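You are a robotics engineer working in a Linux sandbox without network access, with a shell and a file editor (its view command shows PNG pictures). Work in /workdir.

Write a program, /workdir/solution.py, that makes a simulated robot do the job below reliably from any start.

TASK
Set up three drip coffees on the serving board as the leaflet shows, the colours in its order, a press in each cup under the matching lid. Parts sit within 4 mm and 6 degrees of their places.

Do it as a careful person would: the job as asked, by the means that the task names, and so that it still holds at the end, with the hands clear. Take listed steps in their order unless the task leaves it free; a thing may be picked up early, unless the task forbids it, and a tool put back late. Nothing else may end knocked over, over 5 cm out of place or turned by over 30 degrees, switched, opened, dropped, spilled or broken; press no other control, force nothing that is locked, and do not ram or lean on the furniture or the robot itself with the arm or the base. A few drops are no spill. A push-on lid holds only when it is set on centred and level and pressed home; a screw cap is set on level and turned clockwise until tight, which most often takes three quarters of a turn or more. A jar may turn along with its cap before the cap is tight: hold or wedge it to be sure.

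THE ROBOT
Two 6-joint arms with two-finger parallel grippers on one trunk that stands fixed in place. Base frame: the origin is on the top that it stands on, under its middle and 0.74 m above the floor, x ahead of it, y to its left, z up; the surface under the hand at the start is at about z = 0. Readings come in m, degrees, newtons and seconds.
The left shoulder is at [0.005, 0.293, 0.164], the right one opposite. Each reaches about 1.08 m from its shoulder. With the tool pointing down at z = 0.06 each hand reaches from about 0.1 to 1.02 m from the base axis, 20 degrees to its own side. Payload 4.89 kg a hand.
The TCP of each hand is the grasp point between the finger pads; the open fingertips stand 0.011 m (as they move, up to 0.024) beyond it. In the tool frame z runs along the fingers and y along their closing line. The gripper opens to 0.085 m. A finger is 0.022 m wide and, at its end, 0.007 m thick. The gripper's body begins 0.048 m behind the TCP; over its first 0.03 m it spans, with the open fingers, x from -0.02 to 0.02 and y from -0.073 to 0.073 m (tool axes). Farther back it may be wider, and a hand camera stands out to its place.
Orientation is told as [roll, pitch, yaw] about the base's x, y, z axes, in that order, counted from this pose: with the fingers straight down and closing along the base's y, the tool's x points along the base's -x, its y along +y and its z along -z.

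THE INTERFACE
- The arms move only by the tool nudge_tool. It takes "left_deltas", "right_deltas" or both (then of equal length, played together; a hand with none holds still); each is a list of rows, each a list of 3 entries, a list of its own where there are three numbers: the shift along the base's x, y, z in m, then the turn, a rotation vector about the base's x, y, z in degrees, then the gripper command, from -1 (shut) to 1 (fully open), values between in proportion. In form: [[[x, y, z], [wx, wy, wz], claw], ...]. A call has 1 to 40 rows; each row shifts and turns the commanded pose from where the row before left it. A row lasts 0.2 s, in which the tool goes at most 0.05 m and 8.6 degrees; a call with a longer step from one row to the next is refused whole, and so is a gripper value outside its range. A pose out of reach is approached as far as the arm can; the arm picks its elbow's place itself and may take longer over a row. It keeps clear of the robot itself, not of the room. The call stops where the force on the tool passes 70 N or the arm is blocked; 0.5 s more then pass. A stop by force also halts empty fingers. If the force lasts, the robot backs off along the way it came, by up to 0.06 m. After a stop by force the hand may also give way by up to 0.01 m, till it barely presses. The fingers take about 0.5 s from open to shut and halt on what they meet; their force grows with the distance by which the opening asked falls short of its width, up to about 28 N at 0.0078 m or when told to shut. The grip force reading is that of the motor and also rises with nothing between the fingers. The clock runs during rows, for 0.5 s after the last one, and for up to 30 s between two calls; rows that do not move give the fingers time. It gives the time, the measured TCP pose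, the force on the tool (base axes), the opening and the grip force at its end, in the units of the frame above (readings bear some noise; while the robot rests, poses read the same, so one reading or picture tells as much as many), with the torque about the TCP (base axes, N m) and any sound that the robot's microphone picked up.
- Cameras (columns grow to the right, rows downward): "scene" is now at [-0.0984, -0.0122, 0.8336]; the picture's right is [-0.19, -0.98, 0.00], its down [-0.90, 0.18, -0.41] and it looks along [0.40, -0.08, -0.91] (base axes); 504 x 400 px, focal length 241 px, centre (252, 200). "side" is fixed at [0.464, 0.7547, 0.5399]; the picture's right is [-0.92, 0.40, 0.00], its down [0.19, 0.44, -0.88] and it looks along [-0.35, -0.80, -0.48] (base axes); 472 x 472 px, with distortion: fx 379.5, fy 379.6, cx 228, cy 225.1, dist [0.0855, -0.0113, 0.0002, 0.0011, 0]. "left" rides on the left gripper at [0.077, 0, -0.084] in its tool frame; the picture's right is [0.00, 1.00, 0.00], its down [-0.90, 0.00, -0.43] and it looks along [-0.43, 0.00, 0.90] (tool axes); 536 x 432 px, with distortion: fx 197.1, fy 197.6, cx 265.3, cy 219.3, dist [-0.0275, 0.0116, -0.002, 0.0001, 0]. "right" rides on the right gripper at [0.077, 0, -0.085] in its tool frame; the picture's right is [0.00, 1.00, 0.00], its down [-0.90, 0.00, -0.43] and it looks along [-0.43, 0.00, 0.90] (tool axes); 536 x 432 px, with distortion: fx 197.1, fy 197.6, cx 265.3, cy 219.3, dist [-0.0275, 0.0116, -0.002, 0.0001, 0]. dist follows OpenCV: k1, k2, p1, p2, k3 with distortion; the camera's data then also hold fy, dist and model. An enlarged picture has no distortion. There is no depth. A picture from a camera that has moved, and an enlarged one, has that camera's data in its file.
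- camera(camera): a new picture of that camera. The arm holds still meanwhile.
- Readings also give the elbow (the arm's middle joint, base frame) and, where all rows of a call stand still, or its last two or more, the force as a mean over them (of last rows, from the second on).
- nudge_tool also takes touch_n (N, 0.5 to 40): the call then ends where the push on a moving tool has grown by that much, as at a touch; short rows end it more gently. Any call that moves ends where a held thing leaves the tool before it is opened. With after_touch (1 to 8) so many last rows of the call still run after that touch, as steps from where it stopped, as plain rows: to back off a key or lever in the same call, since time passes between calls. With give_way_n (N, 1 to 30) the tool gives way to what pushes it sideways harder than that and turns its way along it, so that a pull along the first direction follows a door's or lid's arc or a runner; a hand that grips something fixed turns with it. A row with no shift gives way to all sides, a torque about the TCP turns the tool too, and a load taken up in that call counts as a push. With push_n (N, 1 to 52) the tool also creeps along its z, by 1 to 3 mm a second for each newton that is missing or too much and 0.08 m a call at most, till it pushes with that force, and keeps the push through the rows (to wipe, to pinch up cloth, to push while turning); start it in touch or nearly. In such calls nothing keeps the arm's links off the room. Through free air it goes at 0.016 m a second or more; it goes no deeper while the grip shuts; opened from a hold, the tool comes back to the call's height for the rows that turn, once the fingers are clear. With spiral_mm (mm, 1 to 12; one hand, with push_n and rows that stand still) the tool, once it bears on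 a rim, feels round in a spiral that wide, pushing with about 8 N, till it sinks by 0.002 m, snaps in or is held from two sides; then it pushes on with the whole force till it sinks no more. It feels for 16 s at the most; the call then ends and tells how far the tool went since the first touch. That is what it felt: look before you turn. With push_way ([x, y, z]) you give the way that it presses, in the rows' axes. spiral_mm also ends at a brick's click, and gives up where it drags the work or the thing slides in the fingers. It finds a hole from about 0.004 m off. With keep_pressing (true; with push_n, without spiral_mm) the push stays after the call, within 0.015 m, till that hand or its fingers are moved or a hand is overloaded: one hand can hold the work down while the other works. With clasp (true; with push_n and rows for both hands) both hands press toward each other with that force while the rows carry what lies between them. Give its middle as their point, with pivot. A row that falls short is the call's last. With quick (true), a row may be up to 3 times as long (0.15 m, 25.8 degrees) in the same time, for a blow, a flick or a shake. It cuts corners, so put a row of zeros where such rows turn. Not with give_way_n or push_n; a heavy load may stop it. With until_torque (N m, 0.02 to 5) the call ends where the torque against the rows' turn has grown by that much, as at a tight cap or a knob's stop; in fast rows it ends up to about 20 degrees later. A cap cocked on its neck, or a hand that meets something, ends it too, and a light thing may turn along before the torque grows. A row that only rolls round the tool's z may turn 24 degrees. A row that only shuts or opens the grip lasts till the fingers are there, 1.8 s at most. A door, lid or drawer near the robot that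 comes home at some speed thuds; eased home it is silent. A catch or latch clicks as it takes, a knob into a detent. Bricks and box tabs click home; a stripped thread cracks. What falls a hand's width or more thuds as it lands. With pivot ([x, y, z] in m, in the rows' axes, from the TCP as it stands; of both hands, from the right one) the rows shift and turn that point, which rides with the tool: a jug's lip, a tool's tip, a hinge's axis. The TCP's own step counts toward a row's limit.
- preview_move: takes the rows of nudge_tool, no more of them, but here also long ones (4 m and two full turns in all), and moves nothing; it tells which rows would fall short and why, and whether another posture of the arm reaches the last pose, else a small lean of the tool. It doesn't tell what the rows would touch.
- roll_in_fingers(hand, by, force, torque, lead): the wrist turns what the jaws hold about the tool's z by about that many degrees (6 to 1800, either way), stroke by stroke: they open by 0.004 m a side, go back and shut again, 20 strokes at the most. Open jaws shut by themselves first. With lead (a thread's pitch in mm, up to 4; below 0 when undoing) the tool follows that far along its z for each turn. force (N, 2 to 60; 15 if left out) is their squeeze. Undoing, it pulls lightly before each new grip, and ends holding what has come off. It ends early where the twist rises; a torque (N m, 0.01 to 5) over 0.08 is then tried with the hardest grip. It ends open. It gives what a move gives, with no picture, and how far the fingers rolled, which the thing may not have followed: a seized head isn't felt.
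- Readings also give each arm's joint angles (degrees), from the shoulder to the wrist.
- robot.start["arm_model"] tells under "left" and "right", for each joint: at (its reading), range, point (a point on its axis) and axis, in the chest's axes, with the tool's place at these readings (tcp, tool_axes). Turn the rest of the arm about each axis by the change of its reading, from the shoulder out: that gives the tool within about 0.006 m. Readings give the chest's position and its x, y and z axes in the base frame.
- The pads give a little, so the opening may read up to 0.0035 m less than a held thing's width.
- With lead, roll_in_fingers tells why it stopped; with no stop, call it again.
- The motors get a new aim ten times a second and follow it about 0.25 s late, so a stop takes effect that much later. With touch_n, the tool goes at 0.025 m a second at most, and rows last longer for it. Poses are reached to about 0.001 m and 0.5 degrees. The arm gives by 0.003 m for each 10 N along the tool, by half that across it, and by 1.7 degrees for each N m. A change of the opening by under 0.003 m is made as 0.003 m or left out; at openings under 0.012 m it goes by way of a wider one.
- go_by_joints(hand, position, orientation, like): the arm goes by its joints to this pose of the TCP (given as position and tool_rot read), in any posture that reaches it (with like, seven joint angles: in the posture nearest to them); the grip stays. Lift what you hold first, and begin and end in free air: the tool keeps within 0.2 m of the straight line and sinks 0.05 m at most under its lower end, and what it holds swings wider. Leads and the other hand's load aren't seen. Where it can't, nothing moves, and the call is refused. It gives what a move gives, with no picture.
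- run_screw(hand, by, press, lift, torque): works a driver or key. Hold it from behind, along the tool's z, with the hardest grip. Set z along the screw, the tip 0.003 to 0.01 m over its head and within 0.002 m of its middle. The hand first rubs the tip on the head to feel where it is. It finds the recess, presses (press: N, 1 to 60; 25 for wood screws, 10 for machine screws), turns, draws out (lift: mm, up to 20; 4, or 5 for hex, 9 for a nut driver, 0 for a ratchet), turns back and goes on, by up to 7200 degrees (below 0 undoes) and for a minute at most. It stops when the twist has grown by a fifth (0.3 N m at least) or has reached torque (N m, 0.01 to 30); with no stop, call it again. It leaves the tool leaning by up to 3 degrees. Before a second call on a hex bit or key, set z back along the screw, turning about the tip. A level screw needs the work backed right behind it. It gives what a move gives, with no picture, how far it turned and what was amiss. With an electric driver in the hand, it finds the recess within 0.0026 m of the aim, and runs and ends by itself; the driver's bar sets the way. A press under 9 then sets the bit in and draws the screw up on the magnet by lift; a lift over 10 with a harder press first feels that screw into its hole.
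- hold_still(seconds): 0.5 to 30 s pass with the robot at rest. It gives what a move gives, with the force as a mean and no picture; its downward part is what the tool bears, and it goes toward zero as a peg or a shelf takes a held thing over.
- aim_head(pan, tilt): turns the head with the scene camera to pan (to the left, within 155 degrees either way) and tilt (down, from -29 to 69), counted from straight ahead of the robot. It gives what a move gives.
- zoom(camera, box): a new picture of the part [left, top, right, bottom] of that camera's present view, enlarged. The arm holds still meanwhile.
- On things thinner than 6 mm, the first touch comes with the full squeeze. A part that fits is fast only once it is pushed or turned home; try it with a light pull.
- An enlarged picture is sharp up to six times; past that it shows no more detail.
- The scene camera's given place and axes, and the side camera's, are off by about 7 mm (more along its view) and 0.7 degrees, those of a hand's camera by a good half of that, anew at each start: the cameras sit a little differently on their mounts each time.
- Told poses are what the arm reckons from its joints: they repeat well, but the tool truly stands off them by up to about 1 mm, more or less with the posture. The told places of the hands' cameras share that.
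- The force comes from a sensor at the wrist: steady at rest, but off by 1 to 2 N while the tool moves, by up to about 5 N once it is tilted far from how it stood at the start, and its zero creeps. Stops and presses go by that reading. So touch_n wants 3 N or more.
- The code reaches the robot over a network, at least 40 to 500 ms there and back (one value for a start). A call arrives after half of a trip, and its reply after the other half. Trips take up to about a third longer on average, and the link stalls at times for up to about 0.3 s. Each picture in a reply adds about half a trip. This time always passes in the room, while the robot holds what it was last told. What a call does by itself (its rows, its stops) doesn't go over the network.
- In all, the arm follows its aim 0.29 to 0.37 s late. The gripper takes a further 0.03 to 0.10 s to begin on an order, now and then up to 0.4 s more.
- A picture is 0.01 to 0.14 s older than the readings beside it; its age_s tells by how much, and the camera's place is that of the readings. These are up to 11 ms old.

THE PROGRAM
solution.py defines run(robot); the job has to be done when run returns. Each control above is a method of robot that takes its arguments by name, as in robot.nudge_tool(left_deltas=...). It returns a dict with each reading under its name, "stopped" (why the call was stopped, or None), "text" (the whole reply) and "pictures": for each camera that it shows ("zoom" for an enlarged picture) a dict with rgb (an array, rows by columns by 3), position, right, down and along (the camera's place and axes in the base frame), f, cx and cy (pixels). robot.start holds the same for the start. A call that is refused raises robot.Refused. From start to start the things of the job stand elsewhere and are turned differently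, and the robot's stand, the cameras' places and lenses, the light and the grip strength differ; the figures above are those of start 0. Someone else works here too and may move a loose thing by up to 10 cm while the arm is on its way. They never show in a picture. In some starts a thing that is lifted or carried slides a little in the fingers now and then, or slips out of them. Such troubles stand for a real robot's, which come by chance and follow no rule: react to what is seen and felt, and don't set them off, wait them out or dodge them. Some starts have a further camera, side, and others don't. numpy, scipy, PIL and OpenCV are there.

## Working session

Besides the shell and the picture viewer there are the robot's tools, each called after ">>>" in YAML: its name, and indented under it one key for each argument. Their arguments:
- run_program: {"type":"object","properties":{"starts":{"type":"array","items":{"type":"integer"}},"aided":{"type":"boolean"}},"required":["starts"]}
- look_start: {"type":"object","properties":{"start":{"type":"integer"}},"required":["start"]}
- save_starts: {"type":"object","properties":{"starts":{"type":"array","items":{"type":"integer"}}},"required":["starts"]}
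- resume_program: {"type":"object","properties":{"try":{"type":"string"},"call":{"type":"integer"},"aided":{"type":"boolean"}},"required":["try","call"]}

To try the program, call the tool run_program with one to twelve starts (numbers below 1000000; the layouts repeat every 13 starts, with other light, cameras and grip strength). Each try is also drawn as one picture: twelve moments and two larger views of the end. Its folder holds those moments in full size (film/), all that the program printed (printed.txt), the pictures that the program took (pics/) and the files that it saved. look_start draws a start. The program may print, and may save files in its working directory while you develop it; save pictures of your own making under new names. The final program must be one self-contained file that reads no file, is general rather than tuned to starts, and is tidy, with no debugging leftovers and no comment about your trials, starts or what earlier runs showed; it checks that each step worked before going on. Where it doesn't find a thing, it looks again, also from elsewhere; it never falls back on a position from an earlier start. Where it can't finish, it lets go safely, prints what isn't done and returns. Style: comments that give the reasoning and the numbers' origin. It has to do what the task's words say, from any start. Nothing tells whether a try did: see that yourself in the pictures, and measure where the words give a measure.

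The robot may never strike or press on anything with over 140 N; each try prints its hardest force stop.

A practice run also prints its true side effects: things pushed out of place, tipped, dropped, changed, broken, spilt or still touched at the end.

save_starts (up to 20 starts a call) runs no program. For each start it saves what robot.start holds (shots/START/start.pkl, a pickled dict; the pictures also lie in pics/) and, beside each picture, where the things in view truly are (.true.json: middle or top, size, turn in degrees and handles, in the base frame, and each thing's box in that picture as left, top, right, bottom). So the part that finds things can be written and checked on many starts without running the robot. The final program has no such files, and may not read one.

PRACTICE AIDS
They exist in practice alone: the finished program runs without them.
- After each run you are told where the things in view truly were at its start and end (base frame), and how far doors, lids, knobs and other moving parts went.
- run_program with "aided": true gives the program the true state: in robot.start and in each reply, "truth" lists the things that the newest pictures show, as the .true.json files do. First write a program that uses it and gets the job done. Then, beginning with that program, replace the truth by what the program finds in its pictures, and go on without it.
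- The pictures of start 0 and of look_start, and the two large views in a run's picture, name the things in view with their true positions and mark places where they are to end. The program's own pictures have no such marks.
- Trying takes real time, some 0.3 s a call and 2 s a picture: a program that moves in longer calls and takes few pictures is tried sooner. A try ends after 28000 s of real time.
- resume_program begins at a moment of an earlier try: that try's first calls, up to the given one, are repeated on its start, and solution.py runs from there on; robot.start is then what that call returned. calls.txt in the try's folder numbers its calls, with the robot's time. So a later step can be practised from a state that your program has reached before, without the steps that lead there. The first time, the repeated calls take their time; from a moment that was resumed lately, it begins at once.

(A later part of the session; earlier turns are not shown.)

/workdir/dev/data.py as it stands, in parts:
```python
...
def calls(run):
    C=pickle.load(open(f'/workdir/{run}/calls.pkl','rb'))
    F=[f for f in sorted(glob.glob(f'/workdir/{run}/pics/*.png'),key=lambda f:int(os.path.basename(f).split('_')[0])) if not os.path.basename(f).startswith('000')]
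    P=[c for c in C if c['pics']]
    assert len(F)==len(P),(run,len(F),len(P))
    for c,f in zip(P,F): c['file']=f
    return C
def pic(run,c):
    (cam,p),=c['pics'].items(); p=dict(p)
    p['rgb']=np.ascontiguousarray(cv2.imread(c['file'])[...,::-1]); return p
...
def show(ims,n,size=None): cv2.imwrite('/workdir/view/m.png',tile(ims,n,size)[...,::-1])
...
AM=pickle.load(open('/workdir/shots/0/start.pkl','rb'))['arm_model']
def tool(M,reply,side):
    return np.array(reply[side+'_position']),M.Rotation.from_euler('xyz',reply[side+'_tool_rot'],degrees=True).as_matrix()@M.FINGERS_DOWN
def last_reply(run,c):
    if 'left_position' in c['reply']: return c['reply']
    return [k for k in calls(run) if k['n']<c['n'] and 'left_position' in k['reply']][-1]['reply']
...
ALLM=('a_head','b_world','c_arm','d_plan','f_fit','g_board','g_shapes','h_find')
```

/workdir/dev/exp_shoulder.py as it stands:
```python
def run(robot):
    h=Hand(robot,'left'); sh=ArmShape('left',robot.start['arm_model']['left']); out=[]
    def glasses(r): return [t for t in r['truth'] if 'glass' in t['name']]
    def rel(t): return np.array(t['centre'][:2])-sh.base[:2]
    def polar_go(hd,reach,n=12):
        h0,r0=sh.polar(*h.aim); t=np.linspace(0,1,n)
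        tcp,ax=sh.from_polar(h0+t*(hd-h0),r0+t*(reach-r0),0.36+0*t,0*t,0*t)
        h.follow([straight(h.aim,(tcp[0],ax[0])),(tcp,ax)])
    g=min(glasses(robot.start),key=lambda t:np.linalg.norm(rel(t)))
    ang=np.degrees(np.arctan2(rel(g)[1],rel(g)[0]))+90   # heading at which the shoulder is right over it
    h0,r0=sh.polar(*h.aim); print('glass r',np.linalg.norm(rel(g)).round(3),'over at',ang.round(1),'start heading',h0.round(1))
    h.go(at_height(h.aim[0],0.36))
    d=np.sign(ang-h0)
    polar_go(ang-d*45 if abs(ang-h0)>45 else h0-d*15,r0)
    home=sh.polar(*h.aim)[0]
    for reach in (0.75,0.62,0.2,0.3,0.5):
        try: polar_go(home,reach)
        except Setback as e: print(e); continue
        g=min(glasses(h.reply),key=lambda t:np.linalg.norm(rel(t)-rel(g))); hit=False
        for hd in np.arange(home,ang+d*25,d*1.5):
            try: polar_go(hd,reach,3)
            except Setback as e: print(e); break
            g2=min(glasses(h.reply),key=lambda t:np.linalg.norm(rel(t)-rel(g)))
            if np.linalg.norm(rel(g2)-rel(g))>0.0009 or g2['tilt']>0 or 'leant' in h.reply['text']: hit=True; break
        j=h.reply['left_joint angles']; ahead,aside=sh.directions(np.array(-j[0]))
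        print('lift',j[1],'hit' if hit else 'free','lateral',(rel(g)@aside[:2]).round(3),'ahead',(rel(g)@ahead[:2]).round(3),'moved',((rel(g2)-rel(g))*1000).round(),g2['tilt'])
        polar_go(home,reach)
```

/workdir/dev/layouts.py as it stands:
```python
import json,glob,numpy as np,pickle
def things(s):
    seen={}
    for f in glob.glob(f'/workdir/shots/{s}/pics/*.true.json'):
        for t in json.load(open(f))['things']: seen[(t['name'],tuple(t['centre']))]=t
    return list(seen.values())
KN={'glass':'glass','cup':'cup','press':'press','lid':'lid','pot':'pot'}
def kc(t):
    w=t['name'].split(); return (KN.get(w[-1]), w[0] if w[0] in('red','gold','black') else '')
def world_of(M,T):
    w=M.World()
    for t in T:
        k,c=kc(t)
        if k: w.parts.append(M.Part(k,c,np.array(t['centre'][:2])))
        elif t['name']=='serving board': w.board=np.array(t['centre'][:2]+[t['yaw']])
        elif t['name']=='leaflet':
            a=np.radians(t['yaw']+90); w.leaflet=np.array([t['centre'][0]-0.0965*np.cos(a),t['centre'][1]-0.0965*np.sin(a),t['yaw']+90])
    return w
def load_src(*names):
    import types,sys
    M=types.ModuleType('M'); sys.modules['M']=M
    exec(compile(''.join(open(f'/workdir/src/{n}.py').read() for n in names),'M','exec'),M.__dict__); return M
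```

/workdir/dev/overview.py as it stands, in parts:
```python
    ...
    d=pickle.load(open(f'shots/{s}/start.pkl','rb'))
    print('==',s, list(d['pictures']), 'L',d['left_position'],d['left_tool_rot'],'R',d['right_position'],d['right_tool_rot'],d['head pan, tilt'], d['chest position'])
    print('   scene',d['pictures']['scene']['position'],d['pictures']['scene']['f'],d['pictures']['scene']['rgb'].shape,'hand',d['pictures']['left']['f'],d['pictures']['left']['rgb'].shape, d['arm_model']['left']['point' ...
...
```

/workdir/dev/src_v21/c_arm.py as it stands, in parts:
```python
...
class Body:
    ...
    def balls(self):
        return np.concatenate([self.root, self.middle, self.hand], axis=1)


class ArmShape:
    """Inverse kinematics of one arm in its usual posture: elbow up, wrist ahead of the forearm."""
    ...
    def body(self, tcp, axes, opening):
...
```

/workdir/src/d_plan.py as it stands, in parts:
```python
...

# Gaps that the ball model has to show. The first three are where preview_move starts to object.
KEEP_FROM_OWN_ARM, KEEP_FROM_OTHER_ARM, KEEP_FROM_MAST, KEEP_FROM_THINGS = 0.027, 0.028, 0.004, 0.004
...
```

>>> run_program:
  starts: [7,10,3,1]
  aided: true

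```text
start 7: the program ran to its end; ended at 1193 s after 687 calls; force stops 0; side effects: none; picture: runs/024_start7/film.png
truly, at the start (base frame, m): serving board middle [0.2, 0.004, 0.01], turned 99.0 degrees; coffee glass middle [0.0, 0.164, 0.039], turned -37.0 degrees; gold phin cup middle [0.5, 0.138, 0.032], turned -87.0 degrees; phin press middle [0.326, -0.308, 0.023], turned 148.0 degrees; gold phin lid middle [0.19, -0.519, 0.019], turned 65.0 degrees; coffee glass middle [0.477, 0.4, 0.039], turned 51.0 degrees; black phin cup middle [0.304, 0.333, 0.032], turned -63.0 degrees; phin press middle [0.327, -0.467, 0.023], turned 132.0 degrees; black phin lid middle [0.049, -0.192, 0.019], turned -47.0 degrees; coffee glass middle [0.337, 0.191, 0.039], turned 132.0 degrees; red phin cup middle [0.48, -0.004, 0.032], turned 32.0 degrees; phin press middle [0.23, -0.34, 0.023], turned -10.0 degrees; red phin lid middle [0.362, -0.2, 0.019], turned -1.0 degrees; sugar pot middle [0.468, -0.242, 0.031], turned 46.0 degrees; leaflet middle [0.667, -0.076, 0.133], turned -90.0 degrees
truly, at the end (base frame, m): serving board middle [0.2, 0.004, 0.01], turned 99.0 degrees; coffee glass middle [0.0, 0.164, 0.039], turned -37.0 degrees; gold phin cup middle [0.369, 0.46, 0.032], turned 27.0 degrees; phin press middle [0.326, -0.308, 0.023], turned 148.0 degrees; gold phin lid middle [0.19, -0.519, 0.019], turned 65.0 degrees; coffee glass middle [0.389, -0.076, 0.039], turned -115.0 degrees; black phin cup middle [0.304, 0.333, 0.032], turned -63.0 degrees; phin press middle [-0.024, -0.184, 0.023], turned -123.0 degrees; black phin lid middle [0.08, -0.211, 0.019], turned -32.0 degrees; coffee glass middle [0.337, 0.191, 0.039],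 turned 132.0 degrees; red phin cup middle [0.48, -0.004, 0.032], turned 32.0 degrees; phin press middle [0.23, -0.34, 0.023], turned -10.0 degrees; red phin lid middle [0.362, -0.2, 0.019], turned -1.0 degrees; sugar pot middle [0.458, -0.161, 0.031], turned 45.0 degrees
glass the glass is no longer where it was
glass the glass is no longer where it was
glass tries 2 moves 1 missing {}
cup the gold cup is no longer where it was
cup tries 1 moves 4 missing {}
press tries 0 moves 1 missing {}
real 1886

start 10: the program ran to its end; ended at 1075 s after 562 calls; force stops 0; side effects: none; picture: runs/024_start10/film.png
truly, at the start (base frame, m): serving board middle [0.287, -0.025, 0.01], turned -99.0 degrees; coffee glass middle [0.202, 0.275, 0.039], turned -135.0 degrees; gold phin cup middle [0.143, 0.081, 0.032], turned 97.0 degrees; phin press middle [0.048, -0.104, 0.023], turned 118.0 degrees; gold phin lid middle [0.468, -0.06, 0.019], turned 107.0 degrees; coffee glass middle [0.222, 0.411, 0.039], turned 81.0 degrees; black phin cup middle [0.343, 0.264, 0.032], turned 44.0 degrees; phin press middle [0.421, -0.459, 0.023], turned 170.0 degrees; black phin lid middle [0.384, -0.305, 0.019], turned -39.0 degrees; coffee glass middle [0.486, 0.395, 0.039], turned -57.0 degrees; red phin cup middle [0.44, 0.119, 0.032], turned -28.0 degrees; phin press middle [0.06, -0.266, 0.023], turned -33.0 degrees; red phin lid middle [0.197, -0.474, 0.019], turned 162.0 degrees; sugar pot middle [0.424, -0.177, 0.031], turned 153.0 degrees; leaflet middle [0.649, 0.021, 0.133], turned -93.0 degrees
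truly, at the end (base frame, m): serving board middle [0.287, -0.025, 0.01], turned -99.0 degrees; coffee glass middle [0.336, 0.486, 0.039], turned 158.0 degrees; gold phin cup middle [0.18, 0.083, 0.032], turned 66.0 degrees; phin press middle [0.048, -0.104, 0.023], turned 118.0 degrees; gold phin lid middle [0.468, -0.06, 0.019], turned 107.0 degrees; coffee glass middle [0.222, 0.411, 0.039], turned 81.0 degrees; black phin cup middle [0.343, 0.264, 0.032], turned 44.0 degrees; phin press middle [0.421, -0.459, 0.023], turned 170.0 degrees; black phin lid middle [0.384, -0.305, 0.019], turned -39.0 degrees; coffee glass middle [0.486, 0.395, 0.039], turned -57.0 degrees; red phin cup middle [0.44, 0.119, 0.032], turned -28.0 degrees; phin press middle [-0.047, -0.262, 0.023], turned -32.0 degrees; red phin lid middle [0.197, -0.474, 0.019], turned 162.0 degrees; sugar pot middle [0.324, -0.395, 0.026], turned 98.0 degrees
glass the glass is no longer where it was
glass tries 1 moves 1 missing {}
cup tries 0 moves 1 missing {}
press tries 0 moves 1 missing {}
pot tries 0 moves 0 missing {}
real 1573

start 3: the program did not end by itself; ended at 477 s after 277 calls; force stops 0; side effects: none; picture: runs/024_start3/film.png
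truly, at the start (base frame, m): serving board middle [0.252, -0.149, 0.01], turned -94.0 degrees; coffee glass middle [0.209, 0.093, 0.039], turned -89.0 degrees; gold phin cup middle [0.315, 0.103, 0.032], turned -75.0 degrees; phin press middle [0.291, -0.406, 0.023], turned 91.0 degrees; gold phin lid middle [0.004, -0.221, 0.019], turned -110.0 degrees; coffee glass middle [0.176, 0.257, 0.039], turned 91.0 degrees; black phin cup middle [0.463, 0.275, 0.032], turned 96.0 degrees; phin press middle [0.111, -0.236, 0.023], turned -40.0 degrees; black phin lid middle [0.466, -0.408, 0.019], turned -22.0 degrees; coffee glass middle [0.311, 0.379, 0.039], turned -173.0 degrees; red phin cup middle [0.423, -0.034, 0.032], turned 23.0 degrees; phin press middle [0.179, -0.492, 0.023], turned 160.0 degrees; red phin lid middle [0.254, -0.593, 0.019], turned -15.0 degrees; sugar pot middle [0.426, -0.26, 0.031], turned 56.0 degrees; leaflet middle [0.64, -0.088, 0.133], turned -89.0 degrees
truly, at the end (base frame, m): serving board middle [0.252, -0.149, 0.01], turned -94.0 degrees; coffee glass middle [0.209, 0.093, 0.039], turned -89.0 degrees; gold phin cup middle [0.315, 0.103, 0.032], turned -75.0 degrees; phin press middle [0.291, -0.406, 0.023], turned 91.0 degrees; gold phin lid middle [0.004, -0.221, 0.019], turned -110.0 degrees; coffee glass middle [0.405, -0.175, 0.029], turned -50.0 degrees; black phin cup middle [0.463, 0.275, 0.032], turned 96.0 degrees; phin press middle [0.111, -0.236, 0.023], turned -40.0 degrees; black phin lid middle [0.466, -0.408, 0.019], turned -22.0 degrees; coffee glass middle [0.311, 0.379, 0.039], turned -173.0 degrees; red phin cup middle [0.423, -0.034, 0.032], turned 23.0 degrees; phin press middle [0.179, -0.492, 0.023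], turned 160.0 degrees; red phin lid middle [0.254, -0.593, 0.019], turned -15.0 degrees; sugar pot middle [0.426, -0.26, 0.031], turned 56.0 degrees
glass the glass is no longer where it was
glass the glass is no longer where it was

start 1: the program crashed; ended at 586 s after 314 calls; force stops 0; side effects: none; picture: runs/024_start1/film.png
truly, at the start (base frame, m): serving board middle [0.15, 0.077, 0.01], turned 94.0 degrees; coffee glass middle [0.298, 0.325, 0.039], turned -6.0 degrees; gold phin cup middle [0.416, 0.367, 0.032], turned 37.0 degrees; phin press middle [0.163, -0.344, 0.023], turned -100.0 degrees; gold phin lid middle [0.053, -0.189, 0.019], turned 90.0 degrees; coffee glass middle [0.189, 0.353, 0.039], turned 135.0 degrees; black phin cup middle [0.394, 0.523, 0.032], turned 0.0 degrees; phin press middle [0.309, -0.233, 0.023], turned -67.0 degrees; black phin lid middle [0.457, -0.175, 0.019], turned -53.0 degrees; coffee glass middle [0.26, 0.52, 0.039], turned 47.0 degrees; red phin cup middle [0.307, 0.175, 0.032], turned -151.0 degrees; phin press middle [0.388, -0.276, 0.023], turned 80.0 degrees; red phin lid middle [0.318, -0.43, 0.019], turned -10.0 degrees; sugar pot middle [0.306, -0.07, 0.031], turned -39.0 degrees; leaflet middle [0.62, 0.087, 0.133], turned -90.0 degrees
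truly, at the end (base frame, m): serving board middle [0.15, 0.077, 0.01], turned 94.0 degrees; coffee glass middle [0.379, 0.045, 0.039], turned -48.0 degrees; gold phin cup middle [0.416, 0.367, 0.032], turned 37.0 degrees; phin press middle [0.471, -0.397, 0.015], turned -116.0 degrees; gold phin lid middle [0.053, -0.189, 0.019], turned 90.0 degrees; coffee glass middle [0.189, 0.353, 0.039], turned 135.0 degrees; black phin cup middle [0.394, 0.523, 0.032], turned 0.0 degrees; phin press middle [0.363, -0.204, 0.023], turned -67.0 degrees; black phin lid middle [0.457, -0.175, 0.019], turned -53.0 degrees; coffee glass middle [0.26, 0.52, 0.039], turned 47.0 degrees; red phin cup middle [0.414, -0.482, 0.032], turned 20.0 degrees; phin press middle [0.388, -0.276, 0.023], turned 80.0 degrees; red phin lid middle [0.318, -0.43, 0.019], turned -10.0 degrees; sugar pot middle [0.306, -0.07, 0.031], turned -39.0 degrees
glass tries 0 moves 1 missing {}
cup tries 0 moves 1 missing {}
press the left hand was stopped: out of reach
press the left hand was stopped: out of reach
press the left hand was stopped: out of reach
real 862
Traceback (most recent call last):
  File "solution.py", line 1859, in run
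    try: _run(r)
         ~~~~^^^
  File "solution.py", line 1915, in _run
    job.get_clear(); job.park_both(); job.head.zoom()
                     ~~~~~~~~~~~~~^^
  File "solution.py", line 1396, in park_both
    self.try_park(hand, heading)
    ~~~~~~~~~~~~~^^^^^^^^^^^^^^^
  File "solution.py", line 1387, in try_park
    if self.try_travel(hand, tcp[0], axes[0]):
       ~~~~~~~~~~~~~~~^^^^^^^^^^^^^^^^^^^^^^^
  File "solution.py", line 1372, in try_travel
    hand.follow(legs)
    ~~~~~~~~~~~^^^^^^
  File "solution.py", line 707, in follow
    raise Setback(f"the {self.side} hand was stopped: {stopped}")
<run_path>.Setback: the left hand was stopped: out of reach
```

```bash
cd /workdir; for s in 7 10 3 1; do echo "== $s"; ls runs/024_start$s | tr '\n' ' '; echo; grep -v "  note\|SURVEYED\|mount\|^ *-\?[0-9]" runs/024_start$s/log.txt 2>/dev/null | cut -c1-175; done; tail -5 runs/024_start3/calls.txt | cut -c1-200; cat runs/024_start3/printed.txt | tail
```

```text
== 7
calls.pkl calls.txt film film.png log.txt pics printed.txt solution.py 
[55]   fit glass sup 0.87 shift [0.1 0.5] true-me [0.  0.3 0. ] tilt 0
[61]   take True 0.0585
[67] TOPPLED glass [ 0.34 -0.04] -110.0
[131]   fallen glass 37 (array([ 0.3196, -0.0545]), 72) true-me [ 0.4 -1.5 -2. ] tilt 86
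[131] PLAN glass [ 0.3196 -0.0545] -> None [ 0.38 -0.08] left park 120.0 lean -32.0 251.97965021751332 -70.0 2.0
[136]   fallen glass 1 None None
[136] SETBACK the glass is no longer where it was
[202]   fallen glass 38 (array([ 0.3132, -0.0516]), 72) true-me [ 6.8 -4.4 -2. ] tilt 86
[202] PLAN glass [ 0.3132 -0.0516] -> None [ 0.38 -0.08] right park 120.0 lean -32.0 252.41506559987516 -50.0 3.2
[205]   fallen glass 1 None None
[205] SETBACK the glass is no longer where it was
[269]   fallen glass 37 (array([ 0.3165, -0.0534]), 72) true-me [ 3.5 -2.6 -2. ] tilt 86
[269] PLAN glass [ 0.3165 -0.0534] -> None [ 0.38 -0.08] right park 120.0 lean 52.0 72.28660876549908 30.0 3.5
[272]   fallen glass 1 (array([ 0.3242, -0.0358]), 72) true-me [ -4.2 -20.2  -2. ] tilt 86
[274]   fit glass sup 0.58 shift [0.3 0.4] true-me [ -4.5 -20.6 -13.5] tilt 86
[279]   take True 0.0588
[285]   stood glass
[315]   fit gold cup sup 0.89 shift [-0.3  0.5] true-me [-0.5 -0.   0. ] tilt 0
[321]   take True 0.0591
[327] TOPPLED gold cup [0.34 0.52] 110.0
[391]   fallen gold cup 37 (array([0.3263, 0.4963]), -67) true-me [-8.3 13.7  5. ] tilt 101
[391] PLAN gold cup [0.3263 0.4963] -> None [0.38 0.44] left park 120.0 lean -32.0 112.9316475368726 110.0 0.5
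[396]   fallen gold cup 1 None None
[396] SETBACK the gold cup is no longer where it was
[460]   fallen gold cup 37 (array([0.3262, 0.4963]), -67) true-me [-8.2 13.7  5. ] tilt 101
[460] PLAN gold cup [0.3262 0.4963] -> None [0.38 0.44] right park 150.0 lean -32.0 112.87964789842049 -60.0 1.8
[465]   fallen gold cup 1 (array([0.3245, 0.4943]), -59) true-me [-6.5 15.7  5. ] tilt 101
[465]   take False 0.0819
[465] PLAN gold cup [0.3245 0.4943] -> None [0.38 0.52] left park 120.0 lean -16.0 121.31812148270313 120.0 2.0
[471]   fallen gold cup 1 (array([0.3241, 0.4965]), -67) true-me [-6.1 13.5  5. ] tilt 101
[471]   take False 0.0819
[471] PLAN gold cup [0.3241 0.4965] -> None [0.38 0.52] left park 120.0 lean -16.0 112.56169217913106 110.0 1.4
[474]   fallen gold cup 1 (array([0.3262, 0.4955]), -60) true-me [-8.2 14.5  5. ] tilt 101
[474]   take False 0.0819
[474] PLAN gold cup [0.3262 0.4955] -> None [0.38 0.44] left park 120.0 lean -16.0 119.68064914077321 120.0 1.5
[477]   fallen gold cup 1 (array([0.3249, 0.4961]), -64) true-me [-6.9 13.9  5. ] tilt 101
[479]   fit gold cup sup 0.68 shift [-0.9  0.7] true-me [-5.9 13.3 -6.5] tilt 101
[486]   take True 0.0597
[492]   stood gold cup
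[520]   fit press sup 0.88 shift [0.5 0.3] true-me [1.5 0.1 0. ] tilt 0
[527]   take True 0.012
[533] TOPPLED press [0.42 0.08] -110.0
[597]   fallen press 37 (array([0.4454, 0.0415]), 87) true-me [  3.6  19.5 -15. ] tilt 114
[597] PLAN press [0.4454 0.0415] -> None [0.38 0.08] right park 120.0 lean -32.0 267.4180693454057 40.0 3.2
[600]   fallen press 1 (array([0.4468, 0.042 ]), 88) true-me [  2.2  19.  -15. ] tilt 114
[602]   fit press sup 0.63 shift [ 0.2 -0.1] true-me [  2.1  19.  -26.5] tilt 114
[607]   take True 0.0501
[613]   stood press
[677]   fallen press 37 (array([ 0.4179, -0.1462]), 20) true-me [ -91.9 -161.8   -7. ] tilt 0
[679]   !! nudge_tool heard: thud
[682]   fit pot sup 0.04 shift [4.8 5.7] true-me [-13.   75.9   0.5] tilt 0
[684]   take False 0.0768
== 10
calls.pkl calls.txt film film.png log.txt pics printed.txt solution.py 
[55]   fit glass sup 0.85 shift [0.1 0. ] true-me [ 1.  -1.2  0. ] tilt 0
[59]   take True 0.0585
[65] TOPPLED glass [0.34 0.4 ] 140.0
[128]   fallen glass 36 (array([0.3486, 0.3961]), -39) true-me [-15.6  12.9  -1. ] tilt 87
[128] PLAN glass [0.3486 0.3961] -> None [0.34 0.48] left park 120.0 lean -32.0 141.09852352238374 90.0 0.7
[133]   fallen glass 1 None None
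[133] SETBACK the glass is no longer where it was
[196]   fallen glass 36 (array([0.3487, 0.3963]), -39) true-me [-15.7  12.7  -1. ] tilt 87
[196] PLAN glass [0.3487 0.3963] -> None [0.34 0.48] right park 120.0 lean -32.0 140.7840444682165 -50.0 1.6
[199]   fallen glass 1 (array([0.3498, 0.3927]), -42) true-me [-16.8  16.3  -1. ] tilt 87
[201]   fit glass sup 0.56 shift [0.1 1.7] true-me [-16.9  14.6 -12.5] tilt 87
[207]   take True 0.0585
[213]   stood glass
[242]   fit gold cup sup 0.66 shift [0.7 0.7] true-me [-1.9  0.1  0. ] tilt 0
[248]   take True 0.0588
[254] TOPPLED gold cup [0.18 0.16] 70.0
[318]   fallen gold cup 36 (array([0.1928, 0.1444]), -113) true-me [4.2 8.6 5. ] tilt 101
[318] PLAN gold cup [0.1928 0.1444] -> None [0.18 0.08] right park 120.0 lean -32.0 66.95725519797534 60.0 0.2
[321]   fallen gold cup 1 (array([0.1918, 0.1372]), -113) true-me [ 5.2 15.8  5. ] tilt 101
[323]   fit gold cup sup 0.74 shift [0. 1.] true-me [ 5.2 14.9 -6.5] tilt 101
[329]   take True 0.0585
[335]   stood gold cup
[363]   fit press sup 0.78 shift [0.4 0.3] true-me [-1.6  0.1  0. ] tilt 0
[370]   take True 0.012
[376] TOPPLED press [ 0.34 -0.4 ] -130.0
[439]   fallen press 36 (array([ 0.3316, -0.4253]), 54) true-me [  9.4  16.3 -15. ] tilt 114
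[439] PLAN press [ 0.3316 -0.4253] -> None [ 0.34 -0.52] right park 120.0 lean -32.0 234.27190846857513 -120.0 1.0
[442]   fallen press 1 (array([ 0.3317, -0.4253]), 54) true-me [  9.3  16.3 -15. ] tilt 114
[444]   fit press sup 0.61 shift [-0.2 -0.6] true-me [  9.5  17.  -26.5] tilt 114
[450]   take True 0.0507
[456]   stood press
[520]   fallen press 37 (array([ 0.479 , -0.1184]), -52) true-me [ -58.  -340.6   -7. ] tilt 0
[522]   !! nudge_tool heard: thud
[525]   fit pot sup 0.67 shift [-0.1 -0.1] true-me [-1.2  1.9  0.5] tilt 0
[530]   take True 0.0504
[536] TOPPLED pot [ 0.34 -0.4 ] -170.0
== 3
calls.txt film film.png pics printed.txt solution.py 
== 1
calls.pkl calls.txt film film.png log.txt pics printed.txt solution.py 
[46]   fit glass sup 0.90 shift [0.1 0.3] true-me [-0.5 -1.4  0. ] tilt 0
[52]   take True 0.0583
[58] TOPPLED glass [0.42 0.08] -100.0
[122]   fallen glass 37 (array([0.4196, 0.0901]), 80) true-me [ -3.6 -23.1  -1. ] tilt 87
[122] PLAN glass [0.4196 0.0901] -> None [0.38 0.04] left park 120.0 lean -32.0 259.6963236045852 -80.0 0.5
[127]   fallen glass 1 (array([0.4203, 0.0893]), 80) true-me [ -4.3 -22.3  -1. ] tilt 87
[129]   fit glass sup 0.51 shift [ 0.  -0.9] true-me [ -4.3 -21.4 -12.5] tilt 87
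[133]   take True 0.0583
[139]   stood glass
[163]   fit red cup sup 0.68 shift [0.3 0.1] true-me [ 2.1 -0.   0. ] tilt 0
[170]   take True 0.0583
[176] TOPPLED red cup [ 0.46 -0.52] -150.0
[240]   fallen red cup 37 (array([ 0.4778, -0.5131]), 29) true-me [-11.8  -7.9   5. ] tilt 101
[240] PLAN red cup [ 0.4778 -0.5131] -> None [ 0.42 -0.48] right park 120.0 lean -32.0 208.77435296685496 -140.0 0.7
[243]   fallen red cup 1 (array([ 0.4787, -0.5123]), 32) true-me [-12.7  -8.7   5. ] tilt 101
[245]   fit red cup sup 0.70 shift [-0.7 -0.8] true-me [-11.9  -7.9  -6.5] tilt 101
[252]   take True 0.0577
[258]   stood red cup
[281]   fit press sup 0.07 shift [5.4 5.2] true-me [50.1 23.1  0. ] tilt 0
[283]   take False 0.04
[291]   fit press sup 0.82 shift [-0.3  0.4] true-me [-0.4 -1.7  0. ] tilt 0
[298]   take True 0.0115
[304] TOPPLED press [ 0.46 -0.4 ] -40.0
[306]   !! nudge_tool left hand out of reach, approached as far as the arm can: row 5 (row 5: the arm would meet the other arm; short by 0.011 m and 0.0 degrees)
[306] SETBACK the left hand was stopped: out of reach
[308]   !! nudge_tool left hand out of reach, approached as far as the arm can: row 1 (row 1: the arm would meet the other arm; short by 0.02 m and 0.0 degrees)
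[308] SETBACK the left hand was stopped: out of reach
[310]   !! nudge_tool left hand out of reach, approached as far as the arm can: row 1 (row 1: the arm would meet the other arm; short by 0.02 m and 0.0 degrees)
[310] SETBACK the left hand was stopped: out of reach
[312]   !! nudge_tool left hand out of reach, approached as far as the arm can: row 1 (row 1: the arm would meet the other arm; short by 0.02 m and 0.0 degrees)
[312] SETBACK the left hand was stopped: out of reach
[314]   !! nudge_tool left hand out of reach, approached as far as the arm can: row 1 (row 1: the arm would meet the other arm; short by 0.02 m and 0.0 degrees)
[314] SETBACK the left hand was stopped: out of reach
[314] Traceback (most recent call last):
  File "solution.py", line 1859, in run
    try: _run(r)
         ~~~~^^^
  File "solution.py", line 1915, in _run
    job.get_clear(); job.park_both(); job.head.zoom()
                     ~~~~~~~~~~~~~^^
  File "solution.py", line 1396, in park_both
    self.try_park(hand, heading)
    ~~~~~~~~~~~~~^^^^^^^^^^^^^^^
  File "solution.py", line 1387, in try_park
    if self.try_travel(hand, tcp[0], axes[0]):
       ~~~~~~~~~~~~~~~^^^^^^^^^^^^^^^^^^^^^^^
  File "solution.py", line 1372, in try_travel
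    hand.follow(legs)
    ~~~~~~~~~~~^^^^^^
  File "solution.py", line 707, in follow
    raise Setback(f"the {self.side} hand was stopped: {stopped}")
<run_path>.Setback: the left hand was stopped: out of reach
273 474.7 s nudge_tool
274 474.8 s zoom
275 475.5 s zoom
276 476.8 s zoom
277 477.3 s zoom
glass the glass is no longer where it was
glass the glass is no longer where it was
```

```bash
cd /workdir && export OMP_NUM_THREADS=1 && python - <<'E'
import sys; sys.path.insert(0,'dev')
from data import *
M=load_src(*ALLM)
C={c['n']:c for c in calls('runs/024_start1')}
for n in range(303,309):
    c=C[n]; k=[k for k in c['args'] if 'deltas' in k]; r=c['reply']
    print(n,c['name'],c['tag'][:3],k and (len(c['args'][k[0]]),np.round(c['args'][k[0]][0][0],3)),r.get('left_position'),r.get('left_tool_rot'),r.get('right_position'),r['text'][-260:].replace('\n',' / ') if c['name']=='preview_move' else r.get('left_joint angles'))
r=C[306]['reply']; B=[]
for s in M.SIDES:
    t,a=tool(M,r,s); B.append(M.ArmShape(s,AM[s]).body(t[None],a[None],0.085).balls())
d=np.linalg.norm(B[0][0,:,None,:3]-B[1][0,None,:,:3],axis=2)-B[0][0,:,None,3]-B[1][0,None,:,3]; i,j=np.unravel_index(d.argmin(),d.shape); print(d.min(),i,j,B[0][0,i],B[1][0,j],r['right_joint angles'])
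ims=[]
for run,ns in (('runs/024_start7',(136,205,272,396,465,471,474,477)),('runs/024_start10',(133,199))):
    C={c['n']:c for c in calls(run)}; ims+=[pic(run,C[n])['rgb'] for n in ns]
show(ims,5,330)
E
```

```text
303 nudge_tool ('set_opening', '_topple', '_prepare') (1, array([0., 0., 0.])) [0.4602, -0.4, 0.0515] [0.2, -42.0, -40.1] [-0.1331, -0.6861, 0.3608] [58.9, 57.5, 0.0, 67.6, 165.5, 102.6, 14.2]
304 nudge_tool ('follow', 'go', '_topple') (7, array([0.   , 0.   , 0.012])) [0.4601, -0.3999, 0.2021] [0.2, -42.0, -40.1] [-0.1331, -0.6861, 0.3608] [58.9, 47.2, 0.0, 63.1, 150.7, 102.6, 14.2]
305 preview_move ('try_travel', 'try_park', 'park_both') (24, array([0.   , 0.   , 0.035])) None None None every row is in reach
306 nudge_tool ('follow', 'try_travel', 'try_park') (40, array([0.   , 0.   , 0.011])) [0.4603, -0.4, 0.288] [0.2, -42.0, -40.1] [-0.1331, -0.6861, 0.3608] [58.9, 43.7, 0.0, 56.3, 140.4, 102.6, 14.2]
307 preview_move ('try_travel', 'try_park', 'park_both') (22, array([0.01 , 0.011, 0.02 ])) None None None every row is in reach
308 nudge_tool ('follow', 'try_travel', 'try_park') (40, array([0.  , 0.  , 0.02])) [0.4603, -0.4, 0.288] [0.2, -42.0, -40.1] [-0.1331, -0.6861, 0.3608] [58.9, 43.7, 0.0, 56.3, 140.4, 102.6, 14.2]
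0.01955902229883584 40 22 [ 0.32561167 -0.2877775   0.48270276  0.044     ] [ 0.22345294 -0.3260119   0.5448863   0.062     ] [-150.1, -26.3, 0.0, 107.8, 81.7, 89.9, -0.2]
```

View /workdir/view/m.png

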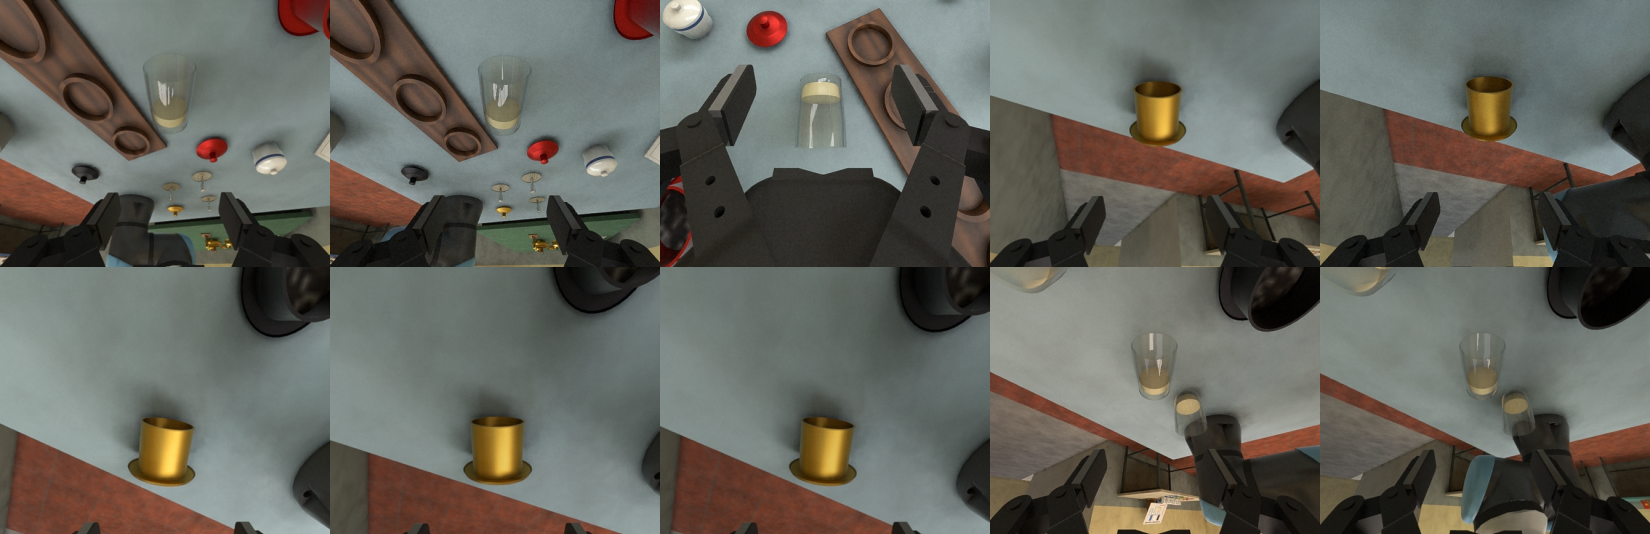

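```bash
cd /workdir && wc -l src/*.py && cat src/a_head.py src/b_world.py
```

```text
   46 src/a_head.py
  161 src/b_world.py
  132 src/c_arm.py
  261 src/d_plan.py
  142 src/e_hand.py
  199 src/f_fit.py
   64 src/g_board.py
   84 src/g_shapes.py
  190 src/h_find.py
   40 src/i_camera.py
  490 src/j_job.py
 1809 total
"""Set up three drip coffees (phin filters) on the serving board, as the leaflet shows.

The leaflet's steps are: a glass into each large ring, a cup onto each glass in the drawn order
of colours, a press into each cup, the matching lid onto each cup, the sugar pot into the small ring.

Outline
  1. The head camera surveys the table and reads the colour order off the leaflet.
  2. Each hand camera's mounting error is measured on the board, whose shape is known.
  3. Each part is moved by the hand and the hand posture that leave the most room. It is looked at
     again just before the grasp, measured in the fingers, lowered by touch and looked at once more.

Lengths are in metres and angles in degrees unless a name says otherwise. The sizes of the parts,
the board and the gripper were measured in enlarged pictures.
"""
import itertools
from collections import Counter
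from dataclasses import dataclass, field
from functools import cached_property

import cv2
import numpy as np
from scipy import ndimage
from scipy.optimize import least_squares
from scipy.spatial.transform import Rotation

UP = np.array([0.0, 0.0, 1.0])
SIDES = ("left", "right")
COLOURS = ("red", "gold", "black")


def turn(axis, degrees):
    """Rotation matrix (or a stack of them) about one of the base's axes."""
    return Rotation.from_euler(axis, degrees, degrees=True).as_matrix()


def unit(v):
    return v / np.maximum(np.linalg.norm(v, axis=-1, keepdims=True), 1e-12)


def wrap(degrees):
    return (degrees + 180.0) % 360.0 - 180.0


def at_height(xy, z):
    return np.array([xy[0], xy[1], z])


# ---------------------------------------------------------------------------------------------
# The parts, the board and the leaflet
# ---------------------------------------------------------------------------------------------

@dataclass(frozen=True)
class Kind:
    """A kind of part. All are round; heights count from the part's foot."""
    height: float
    blocks: tuple       # upright cylinders (radius, top) that enclose it
    width: float        # the opening that is read when it is held
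    tip_z: float        # where the fingertips are when it is held
    open_to_take: float
    open_to_leave: float
    seat_z: float       # height of its foot above the table in the finished set
    entry: float        # how far above that it first meets its seat's rim

    @property
    def depth(self):
        """How far the fingers reach down it, and so how far it can slide before it is out."""
        return self.height - self.tip_z

    @property
    def open_to_hold(self):
        """The squeeze is full at 8 mm under the width. Jaws told to shut would shove a part that slips."""
        return self.width - 0.012 if self.width > 0.024 else 0.0


KINDS = {
    "glass": Kind(0.078, ((0.0295, 0.078),), 0.058, 0.049, 0.082, 0.072, 0.008, 0.012),
    "cup": Kind(0.064, ((0.0412, 0.011), (0.030, 0.064)), 0.0585, 0.036, 0.082, 0.072, 0.079, 0.006),
    # The fingers open only a little inside the cup, whose bore is 55 mm.
    "press": Kind(0.046, ((0.0255, 0.004), (0.006, 0.046)), 0.0117, 0.030, 0.040, 0.021, 0.104, 0.040),
    "lid": Kind(0.037, ((0.0315, 0.012), (0.02, 0.02), (0.008, 0.037)), 0.014, 0.0235, 0.042, 0.030, 0.136, 0.007),
    "pot": Kind(0.061, ((0.026, 0.052), (0.007, 0.061)), 0.0515, 0.025, 0.076, 0.064, 0.008, 0.012),
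}


@dataclass(frozen=True)
class FallenKind(Kind):
    """A kind of part as it lies after a fall. Its foot is then the spot under where it is held."""
    hold: float         # how far along its axis that is
    axis_z: float       # the axis's height there
    droop: float        # by how much its top end points downward


def fallen(width, hold, axis_z, droop):
    """One block encloses them all: a glass's foot is the farthest out, a cup's flange the highest."""
    return FallenKind(0.083, ((0.07, 0.083),), width, axis_z - 0.012, 0.082, width + 0.016, 0.0, 0.0, hold, axis_z, droop)


# A press is held across its disc. A lid is not listed: it is so flat that it rocks back onto its rim.
FALLEN = {"glass": fallen(0.058, 0.060, 0.030, -3.0), "cup": fallen(0.0585, 0.048, 0.032, 11.0),
          "press": fallen(0.051, 0.002, 0.024, 24.0), "pot": fallen(0.0515, 0.038, 0.027, -3.0)}

THE_SET = Counter({"glass": 3, "press": 3, "pot": 1, **{f"{c} {kind}": 1 for c in COLOURS for kind in ("cup", "lid")}})

BOARD_HALF = (0.18, 0.05)
SLAB_Z, RING_Z = 0.0065, 0.020
# Each ring's place along the board, inner and outer radius. The board's axis points to the small one.
RINGS = ((-0.130, 0.0294, 0.0345), (-0.036, 0.0294, 0.0345), (0.058, 0.0294, 0.0345), (0.142, 0.0256, 0.031))
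# The leaflet leans back by 30 degrees. The wall behind it is no nearer than the foot of its prop.
LEAFLET_HALF_WIDTH, LEAFLET_DEPTH, LEAFLET_TOP, LEAFLET_TO_WALL = 0.21, 0.151, 0.265, 0.19


@dataclass(eq=False)
class Part:
    kind: str
    colour: str         # "" for the kinds that come in one colour
    xy: np.ndarray
    z: float = 0.0
    ring: int = None    # which ring it has been set over; None while it is loose
    doubt: float = 0.0  # how far xy may be off
    seen: bool = True   # False for a part that went home by touch but does not show there
    lying: float = None  # the yaw that a fallen part's top end points to; None while it stands

    @property
    def spec(self):
        return (KINDS if self.lying is None else FALLEN)[self.kind]

    @property
    def name(self):
        return f"{self.colour} {self.kind}".strip()

    @property
    def foot(self):
        return at_height(self.xy, self.z)


@dataclass
class World:
    parts: list = field(default_factory=list)
    board: np.ndarray = None      # x, y of its middle, and its yaw
    leaflet: np.ndarray = None    # x, y of the middle of its lower edge, and the yaw it leans back to

    def ring_xy(self, ring):
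        return self.board[:2] + RINGS[ring][0] * turn("z", self.board[2])[:2, 0]

    def loose(self):
        return [p for p in self.parts if p.ring is None]

    def names(self):
        return Counter(p.name for p in self.parts if p.seen)

    def missing(self):
        return THE_SET - self.names()

    def tall_part_missing(self):
        """A cup counts too: on its side it is as tall as a glass."""
        return any(name.endswith(("glass", "cup")) for name in self.missing())

    def stack(self, ring):
        return sorted((p for p in self.parts if p.ring == ring), key=lambda p: p.z)

    def gap(self, balls, without=()):
        """Smallest gap between balls (N, K, 4) and the table or the things on it, for each of N poses."""
        x, y, z, r = np.moveaxis(balls, 2, 0)
        return (np.min([z, *self.distances(x, y, z, without)], axis=0) - r).min(axis=1)

    def clearing(self, spots, without=()):
        """How far each spot (N, 2) on the table is from the nearest thing."""
        x, y = np.transpose(spots)
        return np.min([np.ones(len(x)), *self.distances(x, y, 0 * x, without)], axis=0)

    def distances(self, x, y, z, without):
        """From points to each thing in turn."""
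        for part in self.parts:
            for radius, top in part.spec.blocks if part not in without else ():
                sideways = np.hypot(x - part.xy[0], y - part.xy[1]) - radius
                yield np.hypot(np.maximum(sideways, 0), np.maximum(z - part.z - top, 0))
        if self.board is not None:
            along, across = self.local(self.board, x, y)
            yield np.max([np.abs(along) - BOARD_HALF[0], np.abs(across) - BOARD_HALF[1], z - RING_Z], axis=0)
        if self.leaflet is not None:
            behind, across = self.local(self.leaflet, x, y)
            before_face = (z * LEAFLET_DEPTH - behind * LEAFLET_TOP) / np.hypot(LEAFLET_DEPTH, LEAFLET_TOP)
            # Its place is known only from the head camera, hence the extra 15 mm.
            yield np.max([before_face, np.abs(across) - LEAFLET_HALF_WIDTH, z - LEAFLET_TOP], axis=0) - 0.015
            yield self.leaflet[0] + LEAFLET_TO_WALL - x

    def covers(self, points, eye, without=()):
        """Which points have a part between them and the eye."""
        slope = (eye - points)[:, :2] / np.maximum(eye[2] - points[:, 2:], 1e-3)
        covered = np.zeros(len(points), bool)
        for part in self.parts:
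            for radius, top in part.spec.blocks if part not in without else ():
                low, high = np.maximum(part.z - points[:, 2], 0), part.z + top - points[:, 2]
                apart = part.xy - points[:, :2]
                rise = np.clip((apart * slope).sum(axis=1) / ((slope ** 2).sum(axis=1) + 1e-9), low, high)
                covered |= (high > 0) & (np.linalg.norm(apart - rise[:, None] * slope, axis=1) < radius)
        return covered

    def cover(self, picture):
        """covers, for the eye of a picture."""
        return lambda points: self.covers(points, picture.position)

    @staticmethod
    def local(pose, x, y):
        c, s = np.cos(np.radians(pose[2])), np.sin(np.radians(pose[2]))
        return (x - pose[0]) * c + (y - pose[1]) * s, (y - pose[1]) * c - (x - pose[0]) * s
```

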